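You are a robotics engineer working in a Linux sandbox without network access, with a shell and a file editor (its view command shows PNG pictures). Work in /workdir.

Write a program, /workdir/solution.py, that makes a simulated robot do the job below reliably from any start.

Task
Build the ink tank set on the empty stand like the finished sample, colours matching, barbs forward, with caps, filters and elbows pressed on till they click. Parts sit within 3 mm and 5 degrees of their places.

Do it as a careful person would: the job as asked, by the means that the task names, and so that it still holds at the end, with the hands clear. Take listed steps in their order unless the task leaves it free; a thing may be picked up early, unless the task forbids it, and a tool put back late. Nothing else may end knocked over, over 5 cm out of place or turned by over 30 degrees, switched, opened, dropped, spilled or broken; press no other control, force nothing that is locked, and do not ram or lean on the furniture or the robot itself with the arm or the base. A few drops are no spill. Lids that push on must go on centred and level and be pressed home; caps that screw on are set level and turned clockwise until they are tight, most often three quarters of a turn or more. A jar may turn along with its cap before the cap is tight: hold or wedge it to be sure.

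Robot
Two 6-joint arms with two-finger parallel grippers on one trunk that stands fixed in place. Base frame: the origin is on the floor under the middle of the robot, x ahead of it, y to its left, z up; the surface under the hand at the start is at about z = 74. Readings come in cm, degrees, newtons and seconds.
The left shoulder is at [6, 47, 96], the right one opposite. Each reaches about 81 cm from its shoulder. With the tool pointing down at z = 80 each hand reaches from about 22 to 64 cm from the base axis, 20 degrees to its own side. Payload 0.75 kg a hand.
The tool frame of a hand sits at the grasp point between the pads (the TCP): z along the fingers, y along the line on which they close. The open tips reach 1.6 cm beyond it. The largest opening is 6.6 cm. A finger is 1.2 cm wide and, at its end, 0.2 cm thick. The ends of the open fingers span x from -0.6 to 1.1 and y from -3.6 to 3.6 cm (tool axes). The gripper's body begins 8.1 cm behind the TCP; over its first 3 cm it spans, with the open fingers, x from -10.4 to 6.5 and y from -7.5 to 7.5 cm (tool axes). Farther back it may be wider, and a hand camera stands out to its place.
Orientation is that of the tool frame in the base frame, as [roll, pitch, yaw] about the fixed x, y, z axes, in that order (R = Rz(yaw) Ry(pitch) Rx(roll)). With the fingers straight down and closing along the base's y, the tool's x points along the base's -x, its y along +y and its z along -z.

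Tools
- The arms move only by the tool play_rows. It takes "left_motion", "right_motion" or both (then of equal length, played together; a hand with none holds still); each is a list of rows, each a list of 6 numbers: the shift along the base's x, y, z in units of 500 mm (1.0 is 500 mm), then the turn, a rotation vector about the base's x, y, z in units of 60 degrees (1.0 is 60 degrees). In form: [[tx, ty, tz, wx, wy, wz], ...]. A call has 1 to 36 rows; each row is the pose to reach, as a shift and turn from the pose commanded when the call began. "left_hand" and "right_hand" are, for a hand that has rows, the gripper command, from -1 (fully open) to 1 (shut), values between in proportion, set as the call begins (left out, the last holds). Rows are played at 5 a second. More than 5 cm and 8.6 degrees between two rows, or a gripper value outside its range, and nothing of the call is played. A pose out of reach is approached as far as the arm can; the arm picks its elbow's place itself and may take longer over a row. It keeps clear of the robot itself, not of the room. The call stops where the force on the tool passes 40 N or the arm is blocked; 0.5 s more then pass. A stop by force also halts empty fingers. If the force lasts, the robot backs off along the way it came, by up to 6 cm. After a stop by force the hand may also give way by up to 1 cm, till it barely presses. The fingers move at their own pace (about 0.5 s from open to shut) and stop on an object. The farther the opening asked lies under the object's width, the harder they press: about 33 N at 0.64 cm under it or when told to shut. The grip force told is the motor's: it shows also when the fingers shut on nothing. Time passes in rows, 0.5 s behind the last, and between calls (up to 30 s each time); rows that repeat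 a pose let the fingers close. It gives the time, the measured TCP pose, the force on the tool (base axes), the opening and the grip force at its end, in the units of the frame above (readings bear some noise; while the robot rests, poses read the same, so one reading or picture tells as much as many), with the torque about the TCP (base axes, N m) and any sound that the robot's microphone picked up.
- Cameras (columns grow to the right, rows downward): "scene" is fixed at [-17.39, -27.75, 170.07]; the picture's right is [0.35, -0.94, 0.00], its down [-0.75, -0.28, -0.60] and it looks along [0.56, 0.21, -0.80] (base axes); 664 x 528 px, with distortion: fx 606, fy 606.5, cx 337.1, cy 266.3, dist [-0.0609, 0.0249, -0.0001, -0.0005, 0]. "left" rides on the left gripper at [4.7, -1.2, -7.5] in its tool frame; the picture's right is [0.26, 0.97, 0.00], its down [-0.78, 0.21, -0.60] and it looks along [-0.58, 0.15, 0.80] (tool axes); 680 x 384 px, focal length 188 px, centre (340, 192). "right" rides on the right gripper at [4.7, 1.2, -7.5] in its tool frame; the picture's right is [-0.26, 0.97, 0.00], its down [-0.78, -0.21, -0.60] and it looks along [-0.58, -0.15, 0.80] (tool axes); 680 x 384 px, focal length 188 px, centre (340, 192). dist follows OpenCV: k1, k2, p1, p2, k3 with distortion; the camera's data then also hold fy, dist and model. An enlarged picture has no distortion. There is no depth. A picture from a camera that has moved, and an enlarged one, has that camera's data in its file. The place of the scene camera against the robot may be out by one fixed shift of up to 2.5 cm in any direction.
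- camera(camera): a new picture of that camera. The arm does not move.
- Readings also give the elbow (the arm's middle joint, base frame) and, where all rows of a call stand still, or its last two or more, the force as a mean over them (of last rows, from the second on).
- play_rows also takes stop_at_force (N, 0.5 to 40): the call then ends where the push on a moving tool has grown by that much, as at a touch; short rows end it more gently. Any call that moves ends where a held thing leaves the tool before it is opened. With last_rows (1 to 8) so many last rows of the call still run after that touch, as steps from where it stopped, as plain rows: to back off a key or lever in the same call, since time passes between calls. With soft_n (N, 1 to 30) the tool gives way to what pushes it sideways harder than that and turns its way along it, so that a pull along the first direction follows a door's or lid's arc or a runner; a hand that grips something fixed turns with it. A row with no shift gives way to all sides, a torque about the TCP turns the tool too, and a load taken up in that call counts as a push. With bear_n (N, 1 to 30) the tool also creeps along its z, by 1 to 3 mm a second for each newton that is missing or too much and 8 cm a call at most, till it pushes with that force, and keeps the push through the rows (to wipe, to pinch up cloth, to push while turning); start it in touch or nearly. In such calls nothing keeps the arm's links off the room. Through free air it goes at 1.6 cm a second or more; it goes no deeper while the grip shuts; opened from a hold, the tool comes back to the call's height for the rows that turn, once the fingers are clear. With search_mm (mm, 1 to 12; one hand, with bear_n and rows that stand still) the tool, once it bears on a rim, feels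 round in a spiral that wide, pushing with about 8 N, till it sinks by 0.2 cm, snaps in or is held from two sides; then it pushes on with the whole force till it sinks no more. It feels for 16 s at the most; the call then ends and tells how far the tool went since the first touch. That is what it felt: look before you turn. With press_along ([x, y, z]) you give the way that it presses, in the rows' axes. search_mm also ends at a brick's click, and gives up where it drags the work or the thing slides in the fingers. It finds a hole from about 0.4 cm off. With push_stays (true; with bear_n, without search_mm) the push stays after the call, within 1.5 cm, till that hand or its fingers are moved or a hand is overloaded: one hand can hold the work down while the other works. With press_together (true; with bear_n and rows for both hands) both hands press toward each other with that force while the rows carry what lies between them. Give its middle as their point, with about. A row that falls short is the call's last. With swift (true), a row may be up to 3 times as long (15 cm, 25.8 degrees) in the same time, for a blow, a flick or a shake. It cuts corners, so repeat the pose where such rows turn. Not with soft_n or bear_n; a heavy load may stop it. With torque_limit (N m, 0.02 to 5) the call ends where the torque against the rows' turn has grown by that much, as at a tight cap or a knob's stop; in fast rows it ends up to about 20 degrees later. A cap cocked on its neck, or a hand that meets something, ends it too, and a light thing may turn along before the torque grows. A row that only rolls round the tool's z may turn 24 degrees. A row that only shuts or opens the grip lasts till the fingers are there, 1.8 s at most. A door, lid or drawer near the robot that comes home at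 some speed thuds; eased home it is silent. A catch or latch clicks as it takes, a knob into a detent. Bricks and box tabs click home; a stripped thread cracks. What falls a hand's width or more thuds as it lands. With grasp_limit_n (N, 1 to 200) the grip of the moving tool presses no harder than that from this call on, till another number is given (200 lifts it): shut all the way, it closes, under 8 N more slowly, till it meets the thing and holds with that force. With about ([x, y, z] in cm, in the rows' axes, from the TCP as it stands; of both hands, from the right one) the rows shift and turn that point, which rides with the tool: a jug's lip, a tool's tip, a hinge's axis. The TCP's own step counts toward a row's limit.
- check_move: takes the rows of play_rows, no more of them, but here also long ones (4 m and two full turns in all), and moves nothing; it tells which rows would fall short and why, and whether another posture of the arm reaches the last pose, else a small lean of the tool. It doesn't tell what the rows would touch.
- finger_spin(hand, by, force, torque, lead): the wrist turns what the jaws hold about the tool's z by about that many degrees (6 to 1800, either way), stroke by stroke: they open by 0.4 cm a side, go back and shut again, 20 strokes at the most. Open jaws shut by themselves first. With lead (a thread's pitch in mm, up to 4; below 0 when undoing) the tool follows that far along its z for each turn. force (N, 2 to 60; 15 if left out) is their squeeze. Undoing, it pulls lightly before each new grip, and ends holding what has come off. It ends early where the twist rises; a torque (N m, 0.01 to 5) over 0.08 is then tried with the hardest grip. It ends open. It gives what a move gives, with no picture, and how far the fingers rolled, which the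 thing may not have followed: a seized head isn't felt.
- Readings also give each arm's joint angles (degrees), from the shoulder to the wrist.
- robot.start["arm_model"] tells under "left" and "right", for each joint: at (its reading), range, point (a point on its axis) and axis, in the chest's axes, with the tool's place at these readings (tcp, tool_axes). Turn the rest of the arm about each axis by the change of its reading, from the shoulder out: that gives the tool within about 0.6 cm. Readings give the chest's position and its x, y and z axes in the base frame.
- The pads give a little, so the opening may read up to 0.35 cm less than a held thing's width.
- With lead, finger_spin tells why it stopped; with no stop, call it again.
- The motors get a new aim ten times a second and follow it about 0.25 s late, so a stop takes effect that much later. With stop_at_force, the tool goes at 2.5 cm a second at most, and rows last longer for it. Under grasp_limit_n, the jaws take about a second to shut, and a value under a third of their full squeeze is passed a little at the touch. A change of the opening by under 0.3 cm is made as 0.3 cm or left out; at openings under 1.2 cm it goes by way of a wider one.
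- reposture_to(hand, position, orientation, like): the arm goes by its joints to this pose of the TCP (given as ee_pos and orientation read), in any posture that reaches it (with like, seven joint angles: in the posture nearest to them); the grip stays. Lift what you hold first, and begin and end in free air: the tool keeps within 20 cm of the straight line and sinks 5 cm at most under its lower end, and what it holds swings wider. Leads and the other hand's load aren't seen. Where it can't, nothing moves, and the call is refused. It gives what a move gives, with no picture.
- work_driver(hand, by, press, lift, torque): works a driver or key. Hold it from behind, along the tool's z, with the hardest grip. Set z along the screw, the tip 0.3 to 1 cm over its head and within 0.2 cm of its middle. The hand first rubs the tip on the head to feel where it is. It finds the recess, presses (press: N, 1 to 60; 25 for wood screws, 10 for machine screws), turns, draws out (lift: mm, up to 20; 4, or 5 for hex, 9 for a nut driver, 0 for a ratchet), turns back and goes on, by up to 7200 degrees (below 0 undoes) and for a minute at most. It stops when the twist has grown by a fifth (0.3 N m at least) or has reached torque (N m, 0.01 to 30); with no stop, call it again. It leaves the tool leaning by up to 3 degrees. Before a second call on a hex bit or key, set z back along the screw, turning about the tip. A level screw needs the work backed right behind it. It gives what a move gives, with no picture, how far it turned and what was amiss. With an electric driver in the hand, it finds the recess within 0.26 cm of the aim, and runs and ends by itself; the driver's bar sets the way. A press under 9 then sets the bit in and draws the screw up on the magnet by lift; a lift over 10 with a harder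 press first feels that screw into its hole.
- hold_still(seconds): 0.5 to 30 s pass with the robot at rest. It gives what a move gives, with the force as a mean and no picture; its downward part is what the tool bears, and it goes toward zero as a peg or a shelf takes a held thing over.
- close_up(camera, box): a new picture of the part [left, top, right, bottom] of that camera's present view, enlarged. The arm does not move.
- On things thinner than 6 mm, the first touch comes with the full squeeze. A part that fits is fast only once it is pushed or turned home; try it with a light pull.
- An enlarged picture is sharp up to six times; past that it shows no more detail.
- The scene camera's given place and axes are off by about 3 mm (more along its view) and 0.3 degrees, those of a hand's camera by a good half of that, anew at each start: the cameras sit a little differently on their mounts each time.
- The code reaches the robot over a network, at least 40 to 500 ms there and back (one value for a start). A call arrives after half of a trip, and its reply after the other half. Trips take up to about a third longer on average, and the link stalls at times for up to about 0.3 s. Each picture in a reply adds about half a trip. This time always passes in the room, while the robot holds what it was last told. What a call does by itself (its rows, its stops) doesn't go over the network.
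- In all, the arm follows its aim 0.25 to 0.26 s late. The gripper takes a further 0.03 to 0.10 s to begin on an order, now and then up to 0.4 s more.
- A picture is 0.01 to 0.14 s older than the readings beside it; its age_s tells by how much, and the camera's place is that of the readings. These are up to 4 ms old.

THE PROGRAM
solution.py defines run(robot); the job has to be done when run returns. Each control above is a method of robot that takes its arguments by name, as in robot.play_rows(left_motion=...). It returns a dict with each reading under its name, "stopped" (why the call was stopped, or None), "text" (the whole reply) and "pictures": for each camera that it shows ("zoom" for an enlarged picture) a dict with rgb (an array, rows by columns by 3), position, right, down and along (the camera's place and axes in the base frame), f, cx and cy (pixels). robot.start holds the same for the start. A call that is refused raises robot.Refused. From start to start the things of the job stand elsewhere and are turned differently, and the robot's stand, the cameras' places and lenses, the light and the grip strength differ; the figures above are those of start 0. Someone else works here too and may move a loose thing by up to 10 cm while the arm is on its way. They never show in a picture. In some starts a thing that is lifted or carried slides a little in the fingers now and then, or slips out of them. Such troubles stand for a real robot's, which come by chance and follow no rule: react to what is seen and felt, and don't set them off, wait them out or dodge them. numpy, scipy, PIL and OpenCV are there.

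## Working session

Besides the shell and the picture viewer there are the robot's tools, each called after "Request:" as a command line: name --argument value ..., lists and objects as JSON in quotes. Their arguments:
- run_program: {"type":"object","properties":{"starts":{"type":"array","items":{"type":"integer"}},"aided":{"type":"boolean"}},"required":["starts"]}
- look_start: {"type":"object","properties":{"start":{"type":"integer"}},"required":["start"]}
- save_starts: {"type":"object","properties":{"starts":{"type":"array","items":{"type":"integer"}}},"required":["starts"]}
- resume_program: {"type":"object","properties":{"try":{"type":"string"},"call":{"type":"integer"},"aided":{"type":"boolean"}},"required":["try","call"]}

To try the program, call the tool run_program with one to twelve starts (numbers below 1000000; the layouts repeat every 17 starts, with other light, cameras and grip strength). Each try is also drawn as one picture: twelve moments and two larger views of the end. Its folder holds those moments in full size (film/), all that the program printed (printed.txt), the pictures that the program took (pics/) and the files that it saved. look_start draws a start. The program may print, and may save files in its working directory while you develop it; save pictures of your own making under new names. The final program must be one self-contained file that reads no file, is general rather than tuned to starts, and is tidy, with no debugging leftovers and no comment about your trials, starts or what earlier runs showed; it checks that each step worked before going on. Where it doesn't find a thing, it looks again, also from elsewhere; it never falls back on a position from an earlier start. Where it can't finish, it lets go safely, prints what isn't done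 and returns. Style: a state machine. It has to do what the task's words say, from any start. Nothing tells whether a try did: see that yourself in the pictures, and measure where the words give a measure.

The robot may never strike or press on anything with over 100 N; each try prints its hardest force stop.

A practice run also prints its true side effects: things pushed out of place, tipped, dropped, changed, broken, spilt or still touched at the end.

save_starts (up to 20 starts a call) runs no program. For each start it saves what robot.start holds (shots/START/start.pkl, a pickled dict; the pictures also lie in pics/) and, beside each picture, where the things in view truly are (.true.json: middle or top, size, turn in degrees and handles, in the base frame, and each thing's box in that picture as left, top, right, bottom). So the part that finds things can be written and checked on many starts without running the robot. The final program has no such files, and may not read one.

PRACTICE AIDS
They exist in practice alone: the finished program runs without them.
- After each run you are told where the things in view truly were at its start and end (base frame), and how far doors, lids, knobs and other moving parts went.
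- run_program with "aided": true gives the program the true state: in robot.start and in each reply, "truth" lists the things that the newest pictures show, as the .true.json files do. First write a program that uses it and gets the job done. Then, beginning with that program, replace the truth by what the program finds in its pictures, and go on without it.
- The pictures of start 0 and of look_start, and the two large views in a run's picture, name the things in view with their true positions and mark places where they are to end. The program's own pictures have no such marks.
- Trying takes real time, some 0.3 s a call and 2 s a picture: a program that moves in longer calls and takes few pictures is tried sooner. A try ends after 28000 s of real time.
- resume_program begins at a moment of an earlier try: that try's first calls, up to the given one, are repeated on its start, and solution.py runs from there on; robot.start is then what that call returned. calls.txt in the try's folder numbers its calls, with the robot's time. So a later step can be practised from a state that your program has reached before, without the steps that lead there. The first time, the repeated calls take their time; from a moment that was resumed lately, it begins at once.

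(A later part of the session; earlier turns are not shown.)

```bash
cd /workdir && wc -l src/*.py && cat mk.sh mklib.sh e10.py dev.py
```

```text
  102 src/a_base.py
   63 src/b_kin.py
  142 src/c_shape.py
  203 src/d_models.py
  188 src/e_view.py
  194 src/f_arm.py
   40 src/g_cal.py
  107 src/h_bench.py
  113 src/i_sight.py
  110 src/j_find.py
  114 src/k_plan.py
  266 src/m_main.py
 1642 total
#!/bin/sh
# mk.sh [exp.py] [rundir call [state]]  -> dev solution.py
cd /workdir; ./mklib.sh; cat lib.py spy.py dev.py $1 > solution.py
if [ -n "$2" ]; then echo "STATE='$(grep "^$3 $4" runs/$2/states.txt | head -1)'" >> solution.py; fi; python3 -c "import solution"
#!/bin/sh
cd /workdir && cat src/[a-z]_*.py > lib.py
def stop_when(b,state): return SPY.t>1000 or sum(b.setbacks.values())>8
def prepare(b):
    s=b.survey
    def survey():
        b.slots=[b.slots[k] for k in(0,1,2,3,4,5,9,13,6,10,14,7,8,11,12,15,16)]; return s()
    Builder.survey=lambda self:survey()

register()
STATE=None
def show(view,shape,fit,screens,step=np.zeros(6),tag=''):
    name=tag or next((k for k,v in named().items() if v is shape),'set' if shape.radius>5 else 'post')
    say(f'  see {name} {fit.score:.2f} n{fit.count} s{fit.surprise:.1f}',(step/[.1,.1,.1,DEG,DEG,DEG]).round(1))
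    cv2.imwrite(f'd{SPY.n:04d}_{name}.jpg',draw(view,[(shape,fit.T)],screens,f'{SPY.n} {name} {fit.score:.2f}'),[1,88])
    SPY.fits.append((SPY.n,name,fit.T,view.f,view.centre,view.q,view.gap))
def snap(b,tag):
    v=b.arm.picture(apply(b.bench.pose_of(b.part),b.part.shape.box(1))); cv2.imwrite(f'd{SPY.n:04d}_{tag}.jpg',draw(v,[(b.part.shape,inv(b.arm.camera())@b.bench.pose_of(b.part))],(),f'{SPY.n} {tag}'),[1,88])
def told(bench,arm,view,p):
    c=apply(p.T,p.shape.middle)
    say('  id',(c-bench.room[:3,3]).round(1),*[f'{q.colour} {q.kind.name} {q.score:.2f} t{tilt_of(q.T):.0f};' for q in identify.all[:2]])
    cv2.imwrite(f'd{SPY.n:04d}_id.jpg',draw(view,[(p.shape,inv(arm.camera())@p.T)],(),f'{SPY.n} {p.colour} {p.kind.name} {p.score:.2f}'),[1,88])
    SPY.fits.append((SPY.n,'id '+p.kind.name+f' {p.score:.2f}',inv(arm.camera())@p.T,view.f,view.centre,view.q,view.gap))
def keep(view,tag,arm,spots):
    im=draw(view,[],(),f'{SPY.n} {tag}')
    for u,v in view.pixels(apply(inv(arm.camera()),spots)).astype(int): cv2.circle(im,(int(u),int(v)),3,(255,0,255),1)
    cv2.imwrite(f'd{SPY.n:04d}_{tag}.jpg',im,[1,88])
def rel(b): return f'{(step_between(b.seat,b.bench.pose_of(b.part))/[.1,.1,.1,DEG,DEG,DEG]).round(1)} F{b.arm.force}'
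def checkpoint(b,state):
    say(f'{state.__name__.upper()} {b.slot or ""} t={SPY.t:.0f} cpu={time.process_time():.0f}')
    for a in b.bench.arms: a.lens.rgb=None
    b.next=state.__name__; dump(b,'tmp.b64'); open('states.txt','a').write(f'{SPY.n} {state.__name__} {open("tmp.b64").read()}\n')
    if stop_when(b,state): raise KeyboardInterrupt
def stop_when(b,state): return False
def prepare(b): pass
def parts_from_truth(bench):
    K={k.name:k for k in KINDS}
    for _,_,r in SPY.log:
        for t in r.get('truth') or []:
            k,T=truth_pose(t)
            if t.get('tilt',0)<30 and not any(norm(p.T[:2,3]-T[:2,3])<1 for p in bench.parts): bench.parts.append(Part(K[k],t['name'].split()[0].replace('tank','black'),T))
    say('parts',len(bench.parts))
def run(robot):
    global SPY
    SPY=Spy(robot); SPY.fits=[]; t0=time.time()
    try:
        if STATE: n,name,text=STATE.split(); SPY.n=int(n); b=undump(text,SPY); prepare(b); b.run(getattr(b,b.next))
        else: b=Builder(SPY); prepare(b); b.run()
    except KeyboardInterrupt: pass
    except Exception: say(traceback.format_exc()); print('CRASH')
    finally: SPY.save(); pickle.dump(SPY.fits,open('fits.pkl','wb')); say('END real',round(time.time()-t0),'cpu',round(time.process_time()))
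PLATES=[[46.0, -17.0], [39.1, -0.5], [36.5, 18.7], [45.0, 2.6], [31.4, 16.6], [45.1, 5.6], [32.1, -4.8], [40.1, -8.5], [29.7, -14.2], [32.0, -10.7], [29.6, 3.9], [35.8, -3.8], [29.6, -7.3], [28.7, 4.4], [31.9, -9.0], [33.8, -17.5], [29.0, -7.1]]
def layout():
    c=[t['centre'][:2] for _,_,r in SPY.log for t in r.get('truth') or [] if 'plate' in t['name']]; return int(norm(np.subtract(PLATES,c[0]),axis=1).argmin()) if c else -1
```

```bash
cd /workdir && cat src/a_base.py src/b_kin.py src/c_shape.py src/d_models.py
```

```text
import collections
import contextlib
import functools
import itertools

import cv2
import numpy as np
from scipy.spatial import ConvexHull
from scipy.spatial.transform import Rotation

# ----------------------------------------------------------------------------
# Poses. Lengths are in cm; a pose is a 4 x 4 matrix, or a stack of them. A step
# is a shift followed by a rotation vector in radians.
# ----------------------------------------------------------------------------

DEG = np.pi / 180
EX, EY, EZ = np.eye(3)
norm, inv = np.linalg.norm, np.linalg.inv


def unit(v):
    return v / np.maximum(norm(v, axis=-1, keepdims=True), 1e-12)


def pose(rotation=np.eye(3), position=(0, 0, 0)):
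    T = np.zeros(np.broadcast_shapes(np.shape(rotation)[:-2], np.shape(position)[:-1]) + (4, 4))
    T[..., :3, :3], T[..., :3, 3], T[..., 3, 3] = rotation, position, 1
    return T


def shift(x=0.0, y=0.0, z=0.0):
    return pose(position=np.stack(np.broadcast_arrays(x, y, z), -1))


def turn(axis, degrees):
    """Turn about the axis 'x', 'y' or 'z'."""
    i, j = {"x": (1, 2), "y": (2, 0), "z": (0, 1)}[axis]
    angle = np.radians(degrees)
    T = np.zeros(angle.shape + (4, 4)) + np.eye(4)
    T[..., i, i] = T[..., j, j] = np.cos(angle)
    T[..., j, i], T[..., i, j] = np.sin(angle), -np.sin(angle)
    return T


def apply(T, points):
    points = np.asarray(points, float)
    if points.ndim == 1:
        return T[..., :3, :3] @ points + T[..., :3, 3]
    return points @ T[..., :3, :3].swapaxes(-1, -2) + T[..., None, :3, 3]


def nudged(T, step):
    """T shifted by the step, and turned by it about its own origin."""
    step = np.array(step, float)
    rotation = Rotation.from_rotvec(step[..., 3:].reshape(-1, 3)).as_matrix().reshape(step.shape[:-1] + (3, 3))
    return pose(rotation @ T[..., :3, :3], T[..., :3, 3] + step[..., :3])


def step_between(A, B):
    """The step for which nudged(A, step) is B."""
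    way = B[..., :3, 3] - A[..., :3, 3]
    rotation = B[..., :3, :3] @ A[..., :3, :3].swapaxes(-1, -2)
    return np.concatenate([way, Rotation.from_matrix(rotation.reshape(-1, 3, 3)).as_rotvec().reshape(way.shape)], -1)


def doubt(cm, degrees):
    """Covariance of a step from its standard deviations, one or three of each."""
    return np.diag(np.r_[np.ones(3) * cm, np.ones(3) * degrees * DEG] ** 2)


def carried(covariance, frame, point):
    """The covariance of a step of frame, in its own axes, as that of a step about point."""
    A = np.kron(np.eye(2), frame[:3, :3])
    A[:3, 3:] = np.cross(frame[:3, :3].T, point - frame[:3, 3]).T
    return A @ covariance @ A.T


def heading(v):
    return np.arctan2(v[..., 1], v[..., 0]) / DEG


def yaw_of(T):
    return heading(T[..., :3, 0])


def tilt_of(T):
    return np.arccos(np.clip(T[..., 2, 2], -1, 1)) / DEG


def wrap(degrees):
    return (degrees + 180) % 360 - 180


def standing(x, y, z, yaw):
    return shift(x, y, z) @ turn("z", yaw)


def grid(*axes):
    """Every combination of the axes' values, as one flat array for each axis."""
    return [a.ravel() for a in np.meshgrid(*axes, indexing="ij")]


# ----------------------------------------------------------------------------
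# Kinematics of one arm, from its shoulder. Joint readings are in degrees: waist,
# shoulder, elbow, forearm roll, wrist, hand roll. errors says how the real arm
# differs from its readings, in units of ERROR_SCALE.
# ----------------------------------------------------------------------------

UPPER_ARM, FOREARM, HAND_LENGTH = np.hypot(30, 6), 30.0, 20.0
CRANK = np.arctan2(6, 30) / DEG
JOINT_LOW = np.array([-100, -60, 24, -110, 10, -173])
JOINT_HIGH = np.array([100, 68, 170, 110, 124, 173])
ERROR_SCALE = np.r_[1.5, 1.5, 1.5, 4, 3, 3,           # joint zeros
                    0, 0.15, 0.3, 1, 1, 0,            # sag per N m
                    0.5, 0.5,                         # link lengths
                    0.5, 0.5, 0.5, 0.6 * DEG, 0.6 * DEG, 0,  # seat of the arm
                    0.3, 0.3, 0.3, DEG, DEG, 0]       # seat of the hand
NO_ERRORS = 0 * ERROR_SCALE


def loads(q):
    """The torques of the arm's weight on its joints, in N m."""
    _, shoulder, elbow, roll, wrist, _ = np.moveaxis(q * DEG, -1, 0)
    out, up = np.sin(shoulder + elbow), np.cos(shoulder + elbow)
    on_elbow = 3.9 * out + 0.84 * (out * np.cos(wrist) + up * np.sin(wrist) * np.cos(roll))
    return np.stack([0 * up, 6.8 * np.sin(shoulder + CRANK * DEG) + on_elbow, on_elbow,
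                     -0.84 * out * np.sin(wrist) * np.sin(roll),
                     0.84 * (up * np.sin(wrist) + out * np.cos(wrist) * np.cos(roll)), 0 * up], -1)


def chain(q, errors=NO_ERRORS):
    """The tool's pose at the joint readings q."""
    zero, sag, stretch, seat, hand = np.split(errors * ERROR_SCALE, [6, 12, 14, 20], -1)
    a = np.moveaxis(q + zero + sag * loads(q), -1, 0)
    return (nudged(pose(), seat) @ turn("z", a[0])
            @ turn("y", a[1] + CRANK) @ shift(z=UPPER_ARM + stretch[..., 0])
            @ turn("y", a[2] - CRANK) @ shift(z=FOREARM + stretch[..., 1])
            @ turn("z", a[3]) @ turn("y", a[4]) @ turn("z", a[5]) @ nudged(shift(z=HAND_LENGTH), hand))


def joints_for(T, errors=NO_ERRORS):
    """Joint readings (elbow up, wrist bent down) for a tool pose; NaN where it is too far."""
    zero, sag, stretch, seat, hand = np.split(errors * ERROR_SCALE, [6, 12, 14, 20])
    upper, fore = stretch + (UPPER_ARM, FOREARM)
    wrist = inv(nudged(pose(), seat)) @ T @ inv(nudged(shift(z=HAND_LENGTH), hand))
    w = wrist[..., :3, 3]
    cosine = ((w * w).sum(-1) - upper ** 2 - fore ** 2) / (2 * upper * fore)
    bend = np.arccos(np.where(abs(cosine) < 1, cosine, np.nan))
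    slope = (np.arctan2(norm(w[..., :2], axis=-1), w[..., 2])
             - np.arctan2(fore * np.sin(bend), upper + fore * cosine))
    M = turn("y", -(slope + bend) / DEG) @ turn("z", -heading(w)) @ wrist
    a = np.stack([heading(w) * DEG, slope, bend, np.arctan2(M[..., 1, 2], M[..., 0, 2]),
                  np.arccos(np.clip(M[..., 2, 2], -1, 1)), np.arctan2(M[..., 2, 1], -M[..., 2, 0])], -1)
    q = unloaded = a / DEG + (0, -CRANK, CRANK, 0, 0, 0) - zero
    for _ in range(3):
        q = unloaded - sag * loads(q)
    return q


def strain(q):
    """0 for an easy posture, growing toward the joints' limits, infinite beyond them."""
    room = np.nan_to_num(np.minimum(q - JOINT_LOW, JOINT_HIGH - q), nan=-1) / (10, 10, 25, 60, 30, 15)
    return np.where(room.min(-1) > 0, (np.maximum(1 - room, 0) ** 2).sum(-1), np.inf)


# ----------------------------------------------------------------------------
# Shapes: points on the edges that a camera can see, and convex solids.
# ----------------------------------------------------------------------------

def corners(low, high):
    return np.array(list(itertools.product(*zip(low, high))), float)


class Shape:
    def __init__(self, spacing=0.25):
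        self.spacing = spacing
        self.sharp = np.zeros((0, 6))    # point, direction
        self.curved = np.zeros((0, 12))  # axis point, axis, radius, slope, side, outward
        self.solids = []                 # planes (normal, offset) of each convex solid
        self.vertices = np.zeros((0, 3))

    def _along(self, length):
        count = max(1, int(length / self.spacing + 0.537))
        return ((np.arange(count) + 0.5) / count)[:, None]

    def solid(self, points):
        planes = np.unique(np.round(ConvexHull(points).equations, 5), axis=0)
        self.solids.append(planes)
        self.vertices = np.vstack([self.vertices, points])
        self.low, self.high = self.vertices.min(0), self.vertices.max(0)
        self.middle = (self.low + self.high) / 2
        self.radius = norm(self.vertices - self.middle, axis=1).max()
        return self

    def block(self, low, high):
        return self.solid(corners(low, high))

    def line(self, a, b):
        a, b = np.array(a, float), np.array(b, float)
        points = a + self._along(norm(b - a)) * (b - a)
        self.sharp = np.vstack([self.sharp, np.c_[points, np.tile(unit(b - a), (len(points), 1))]])

    def frame(self, low, high):
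        """The edges of a box, or of a rectangle if the box is flat."""
        for a, b in itertools.combinations(np.unique(corners(low, high), axis=0), 2):
            if np.count_nonzero(a != b) == 1:
                self.line(a, b)

    def ring(self, T, radius, height):
        angle = 2 * np.pi * self._along(max(2 * np.pi * radius, 14 * self.spacing))
        c, s = np.cos(angle), np.sin(angle)
        points = apply(T, np.c_[radius * c, radius * s, height + 0 * c])
        self.sharp = np.vstack([self.sharp, np.c_[points, np.c_[-s, c, 0 * c] @ T[:3, :3].T]])
        return self

    def flanks(self, a, b, ra, rb, outward=(0, 0, 0)):
        """The two outlines of a cone; with outward, only those on that quarter of it."""
        for t, side in itertools.product(self._along(norm(b - a))[:, 0], (-1, 1)):
            row = np.r_[a + t * (b - a), unit(b - a), ra + t * (rb - ra), (rb - ra) / norm(b - a), side, outward]
            self.curved = np.vstack([self.curved, row])

    def turned(self, T, profile, smooth=()):
        """A round body about the z axis of T, from its (radius, height) profile; smooth corners show no edge."""
        angle = np.arange(16) * np.pi / 8
        circle = np.c_[np.cos(angle), np.sin(angle), 0 * angle]
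        for radius, height in np.delete(profile, np.array(smooth, int), 0):
            self.ring(T, radius, height)
        for (ra, ha), (rb, hb) in zip(profile, profile[1:]):
            self.flanks(apply(T, ha * EZ), apply(T, hb * EZ), ra, rb)
        return self.solid(np.vstack([apply(T, r * circle + h * EZ) for r, h in profile]))

    def rounded_box(self, low, high, radius):
        inner = corners(np.add(low, radius), np.subtract(high, radius))
        sides = np.sign(inner - inner.mean(0))
        for i, j in itertools.combinations(range(8), 2):
            if np.count_nonzero(sides[i] != sides[j]) == 1:
                self.flanks(inner[i], inner[j], radius, radius, unit(sides[i] + sides[j]))
        return self.solid(np.vstack([inner + radius * sides * axis for axis in np.eye(3)]))

    def include(self, other, T):
        """Add another shape at pose T."""
        for name in ("sharp", "curved"):
            rows = getattr(other, name).copy()
            rows[:, :3] = apply(T, rows[:, :3])
            for k in range(3, rows.shape[1], 6):
                rows[:, k:k + 3] = rows[:, k:k + 3] @ T[:3, :3].T
            setattr(self, name, np.vstack([getattr(self, name), rows]))
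        self.solid(apply(T, other.vertices))
        self.solids[-1:] = [planes @ inv(T) for planes in other.solids]
        return self

    def hides(self, points, eye, grow=-0.004):
        """Which of the points cannot be seen from eye."""
        hidden = np.zeros(len(points), bool)
        for planes in self.solids:
            at_point = points @ planes[:, :3].T + planes[:, 3] - grow
            rate = planes[:, :3] @ eye + planes[:, 3] - grow - at_point
            cross = -at_point / np.where(rate == 0, 1e-12, rate)
            enter = np.where(rate < 0, cross, 0).max(1, initial=0)
            leave = np.where(rate >= 0, cross, 1).min(1, initial=1)
            hidden |= enter < leave
        return hidden

    def distance(self, points):
        """A lower bound of each point's distance; negative inside."""
        return np.min([(points @ planes[:, :3].T + planes[:, 3]).max(1) for planes in self.solids], axis=0)

    def nearest(self, points, limit=4.0):
        """The distance of the nearest of the points, up to limit."""
        close = ((points > self.low - limit) & (points < self.high + limit)).all(1)
        return self.distance(points[close]).min(initial=limit)

    def box(self, margin=0.0):
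        return corners(self.low - margin, self.high + margin)

    def surface(self):
        """Points spread over the outside."""
        step = 4 * self.spacing
        points = np.stack(grid(*(np.linspace(a, b, int((b - a) / step) + 2) for a, b in zip(self.low, self.high))), 1)
        distance = self.distance(points)
        points = np.vstack([self.vertices, points[(distance < 0.3 * step) & (distance > -0.7 * step)]])
        return points[np.unique(np.round(2 * points / step), axis=0, return_index=True)[1]]

    def inside(self):
        """Points spread through the bulk."""
        points = np.stack(grid(*np.linspace(self.low, self.high, 11).T), 1)
        return points[self.distance(points) < -0.15]

    def outline(self, eye):
        """Points and directions of all edges as seen from eye, and which of them show."""
        centre, axis, outward = self.curved[:, :3], self.curved[:, 3:6], self.curved[:, 9:]
        radius, slope, side = (self.curved[:, k:k + 1] for k in (6, 7, 8))
        height = ((eye - centre) * axis).sum(1, keepdims=True)
        across = eye - centre - height * axis
        cosine = (radius + slope * height) / np.maximum(norm(across, axis=1, keepdims=True), 1e-9)
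        sine = side * np.sqrt(np.maximum(1 - cosine ** 2, 0))
        normal = cosine * unit(across) + sine * np.cross(axis, unit(across))
        real = (abs(cosine[:, 0]) < 0.97) & (((normal * outward).sum(1) > 0.707) | ~outward.any(1))
        points = np.vstack([self.sharp[:, :3], centre + radius * normal])
        directions = np.vstack([self.sharp[:, 3:], unit(axis + slope * normal)])
        shows = np.r_[np.ones(len(self.sharp), bool), real]
        shows[shows] = ~self.hides(points[shows], eye)
        return points, directions, shows


# ----------------------------------------------------------------------------
# The things of the job. Each has its origin under its middle (the stand: under
# the middle of its row of pockets), z up, and its front toward -x.
# ----------------------------------------------------------------------------

COLOURS = ("black", "blue", "red", "yellow")
POCKETS_Y = (-2.0, 2.0, -6.0, 6.0)  # from the middle outward, as they are filled
PEG_X, NECK_X, VENT_X = -4.43, -1.35, 1.45
PEG_RADIUS, NECK_RADIUS, VENT_RADIUS = 0.26, 0.49, 0.275
BOARD_TOP = 0.6


def spigot(radius, low, high, spacing=0.1):
    """An upright pin with a chamfered tip."""
    return Shape(spacing).turned(pose(), [(radius, low), (radius, high - 0.16), (radius - 0.08, high)], [1])


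def stand_shape():
    front, back, side, foot, floor, ledge, top = -5.78, 2.945, 8.14, 0.2, 0.62, 1.317, 2.754
    pocket_x, pocket_y = 2.65, 1.853
    s = Shape(0.25).block((front, -side, foot), (-back, side, ledge)).block((-back, -side, foot), (back, side, floor))
    s.block((-back, -side, foot), (-pocket_x, side, top)).block((pocket_x, -side, foot), (back, side, top))
    walls = sorted([-side, side] + [y + d for y in POCKETS_Y for d in (-pocket_y, pocket_y)])
    for a, b in zip(walls[::2], walls[1::2]):
        s.block((-back, a, foot), (back, b, top))
    section = [(front, foot), (front, ledge), (-back, ledge), (-back, top), (back, top), (back, foot)]
    for (x, z), (x2, z2) in zip(section, section[1:] + section[:1]):
        s.line((x, -side, z), (x, side, z))
        for y in (-side, side):
            s.line((x, y, z), (x2, y, z2))
    for y in POCKETS_Y:
        s.frame((-pocket_x, y - pocket_y, floor), (pocket_x, y + pocket_y, top))
        s.frame((front, y - 1.658, 0.365), (front, y + 1.658, 1.248))  # the label
        s.include(PEG, shift(PEG_X, y))
    return s


def tank_shape():
    s = Shape(0.25).rounded_box((-2.6, -1.8, 0), (2.6, 1.8, 8.08), 0.22)
    for side in (-1, 1):  # the ink behind the walls
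        s.frame((-2.456, side * 1.8, 0.18), (2.456, side * 1.8, 7.03))
        s.frame((side * 2.6, -1.66, 0.18), (side * 2.6, 1.66, 7.03))
    s.include(spigot(NECK_RADIUS, 8.08, 9.66), shift(NECK_X))
    return s.include(spigot(VENT_RADIUS, 8.08, 9.66), shift(VENT_X))


def plate_shape():
    low, high = (-2.8, -8.05, 0), (2.8, 8.05, 0.75)
    s = Shape(0.25).block(low, high)
    s.frame(low, high)
    for y in POCKETS_Y:
        s.ring(shift(NECK_X, y), NECK_RADIUS + 0.1, 0.75)
        s.ring(shift(VENT_X, y), VENT_RADIUS + 0.11, 0.75)
    return s.include(Shape(0.12).rounded_box((-0.39, -1.12, 0.5), (0.39, 1.12, 2.25), 0.25), pose())


def cap_shape():
    return Shape(0.08).turned(pose(), [(0.8, 0), (0.8, 1.47), (0.595, 1.69)]).ring(pose(), NECK_RADIUS + 0.03, 0)


def filter_shape():
    s = Shape(0.08).turned(pose(), [(0.6, 0), (0.6, 1.0)]).turned(pose(), [(0.85, 1.0), (0.85, 1.9)])
    return s.turned(pose(), [(0.21, 2.04), (0.176, 2.62)]).ring(pose(), VENT_RADIUS + 0.03, 0)


def elbow_shape():
    s = Shape(0.08).turned(pose(), [(0.65, 0), (0.65, 0.9)]).ring(pose(), PEG_RADIUS + 0.03, 0)
    s.rounded_box((-0.65, -0.65, 0.8), (0.65, 0.65, 2.04), 0.22)
    barb = shift(z=1.44) @ turn("y", -90)
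    return s.turned(barb, [(0.24, 0.65), (0.24, 1.25)]).turned(barb, [(0.3, 1.25), (0.175, 1.75)])


def board_shape():
    s = Shape(0.13).block((-7.25, -9.4, 0), (7.25, 9.4, BOARD_TOP))
    s.frame((-7.25, -9.4, BOARD_TOP), (7.25, 9.4, BOARD_TOP))
    for x, y in zip(*grid((-4.6, 0, 4.6), (-6.9, -2.3, 2.3, 6.9))):
        radius = 0.17 if x else 0.37
        s.include(Shape(0.15).turned(pose(), [(radius, BOARD_TOP), (radius, 1.1)]), shift(x, y))
    return s


def finger_shape():
    """The finger on the +y side, in the tool frame, with the gripper shut."""
    s = Shape(0.1)
    tip = np.array([(-0.145, -0.015, 1.6), (0.855, -0.015, 1.6), (0.855, 0.156, 1.6), (-0.145, 0.156, 1.6)])
    rise = np.array([(-0.365, 0.105, -1), (0.194, 0.105, -1), (0.199, 0.443, -1), (-0.365, 0.443, -1)])
    for k in range(4):
        s.line(tip[k], tip[k - 1])
        s.line(tip[k], tip[k] + 4.0 * rise[k])
    return s.solid(np.vstack([tip, tip + 7.5 * rise])).block((-1.8, 0.5, -9), (3.0, 2.6, -4.2))


TABLE = 74.0
PEG = spigot(PEG_RADIUS, 1.317, 2.166, 0.12)
STAND, FINGER = stand_shape(), finger_shape()
FINGERTIP = np.array([0.36, 0, 1.6])
HAND = (Shape().block((-4, -7.5, -13), (4, 7.5, -8.1)).block((-10.4, -3.5, -14), (6.5, 3.5, -8.1))
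        .block((3.2, -2.8, -9), (6.3, 2.8, -6.2)).block((-3.5, -4, -23), (3.5, 4, -13)))
TRUNK = Shape(0.45).block((12, -60, 78), (15, 60, 84))

# The workplace, measured from the stand: where the hands keep out, and where loose parts can be.
FIXTURES = [Shape(0.45).block((8.5, -4, 4), (12, 5, 45)),    # monitor
            Shape(0.45).block((15, -60, 0), (17, 55, 20)),   # back of the desk
            Shape(0.45).block((-30, -65, 0), (15, -63, 30)),  # wall
            Shape(0.3).block((4, -17.5, 0), (10, -11.5, 6)),  # funnel
            Shape(0.3).block((3.3, -39.2, 0), (11, -31.2, 10)),  # glass
            Shape(0.3).block((4, -53, 0), (15, -43, 4.5)),   # socket
            Shape(0.3).block((3.5, 33, 0), (15, 54, 7)),     # printer's tray
            Shape(0.25).block((-1.3, 12, 0), (9, 29.7, 5.8)).block((2.5, 12.6, 0), (8.4, 29, 14.4))]  # sample
TANK_ZONE = Shape(0.45).block((-26, -12, 9), (8, 50, 9.6))


@functools.lru_cache(8)
def fingers(gap):
    return Shape().include(FINGER, shift(y=gap / 2)).include(FINGER, shift(y=-gap / 2) @ np.diag([1.0, -1, 1, 1]))


def gripping(point, yaw, lean):
    """The tool with its fingertips at point, leaning from the vertical so that it points toward yaw."""
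    return pose(position=point) @ turn("z", yaw) @ turn("y", 180 - lean) @ shift(*-FINGERTIP)


# point, the hand's yaws and its greatest lean, the width between the fingers, and how unwelcome the hold is
Hold = collections.namedtuple("Hold", "point yaws lean width cost")
BITE = 0.25  # how far the fingertips go beyond a hold's point


class Kind:
    """A kind of part: how it looks, how it can lie and be gripped, and where it goes on the stand.

    tumbles: the turns from upright that it can lie in. swatch: the piece of it that has its colour.
    seat: x and z of its place on the stand. entry: how far above that it meets its counterpart.
    post: the radius of the pin on a tank that it goes on.
    """

    def __init__(self, name, shape, holds=(), tumbles=(), colours=COLOURS, swatch=None, is_round=False,
                 seat=None, entry=None, clicks=False, post=None):
        self.name, self.shape, self.colours, self.swatch, self.is_round = name, shape, colours, swatch or shape, is_round
        self.seat, self.entry, self.clicks = seat, entry, clicks
        self.post = post and spigot(post, -0.75, entry, 0.05).block((-1, -1, -0.8), (1, 1, 0))
        self.spins = turn("z", np.arange(0, 360, 15 if is_round else 360))
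        self.rests = np.array([shift(z=-apply(T, shape.vertices)[:, 2].min()) @ T for T in (pose(), *tumbles)])
        yaws = turn("z", np.arange(0, 360, min(20, 60 // shape.radius)))
        self.lies = [(yaws[:1] if is_round and abs(T[2, 2]) > 0.9 else yaws) @ T for T in self.rests]
        if not is_round:  # front and back are much alike, so each gets a fit of its own
            self.lies[:1] = np.array_split(self.lies[0], 2)
        ways = [(hold, yaw, lean) for hold in holds for yaw in hold.yaws for lean in range(-hold.lean, hold.lean + 1, 5)]
        self.grasps = np.array([gripping(hold.point, yaw, lean) @ shift(z=BITE) for hold, yaw, lean in ways])
        self.widths, self.costs = np.reshape([(hold.width, hold.cost) for hold, _, _ in ways], (-1, 2)).T

    def spun_like(self, T, other):
        """The pose T, with a round part spun about its axis to face as at the other pose."""
        M = inv(T) @ other
        return T @ turn("z", self.is_round * np.arctan2(M[1, 0] - M[0, 1], M[0, 0] + M[1, 1]) / DEG)


ON_SIDE, ON_BACK, ON_FACE, ON_HEAD = turn("x", (90, -90)), *turn("y", (90, -90, 180))
TANK = Kind("tank", tank_shape(), tumbles=(*ON_SIDE, ON_BACK, ON_FACE), seat=(0, 0.62), entry=2.13,
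            swatch=Shape().include(spigot(NECK_RADIUS, 8.08, 9.66), shift(NECK_X)),
            holds=[Hold((0, 0, 7.0), (-90, 90), 170, 5.2, 0.0), Hold((0, 0, 7.0), (0, 180), 170, 3.6, 0.0),
                   Hold((NECK_X, 0, 8.9), range(0, 360, 15), 50, 0.97, 1.5)])
PLATE = Kind("plate", plate_shape(), colours=("grey",), seat=(0, 8.7), entry=1.58,
             holds=[Hold((0, 0, 1.5), (-90, 90), 60, 0.78, 0.0), Hold((0, 0, 1.65), (0, 180), 60, 2.24, 0.5)])
CAP = Kind("cap", cap_shape(), tumbles=(ON_BACK, ON_HEAD), is_round=True, seat=(NECK_X, 9.45), entry=0.83,
           clicks=True, post=NECK_RADIUS, holds=[Hold((0, 0, 0.9), (0,), 180, 1.6, 0.0)])
FILTER = Kind("filter", filter_shape(), tumbles=(ON_BACK,), colours=("white",), is_round=True, seat=(VENT_X, 9.45),
              entry=0.83, clicks=True, post=VENT_RADIUS, holds=[Hold((0, 0, 1.5), (0,), 170, 1.7, 0.0)])
ELBOW = Kind("elbow", elbow_shape(), tumbles=(*ON_SIDE, ON_BACK, ON_HEAD), seat=(PEG_X, 1.37), entry=0.8, clicks=True,
             holds=[Hold((0, 0, 1.4), (0, 180), 180, 1.3, 0.0), Hold((0, 0, 0.6), (-90, 90), 170, 1.3, 2.5)])
BOARD = Kind("peg board", board_shape(), colours=("grey",))
LARGE, SMALL = {TANK: 4, PLATE: 1, BOARD: 1}, (CAP, FILTER, ELBOW)


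class Slot:
    """A place in the set. T is its pose on the stand."""

    def __init__(self, kind, colour, y):
        self.kind, self.colour, self.T = kind, colour, shift(kind.seat[0], y, kind.seat[1])

    def __str__(self):
        return f"{self.colour} {self.kind.name}"

    def takes(self, part):
        return (part.kind, part.colour) == (self.kind, self.colour)


def all_slots(colours):
    """The places of the set whose pockets have these colours, in the order of building."""
    def row(kind):
        return [Slot(kind, name if name in kind.colours else kind.colours[0], y) for name, y in zip(colours, POCKETS_Y)]

    return row(TANK) + [Slot(PLATE, "grey", 0)] + row(CAP) + row(FILTER) + row(ELBOW)


@functools.lru_cache(4)
def set_shape(slots):
    """The stand with those places filled."""
    shape = Shape().include(STAND, pose())
    for slot in slots:
        shape.include(slot.kind.shape, slot.T)
    return shape
```

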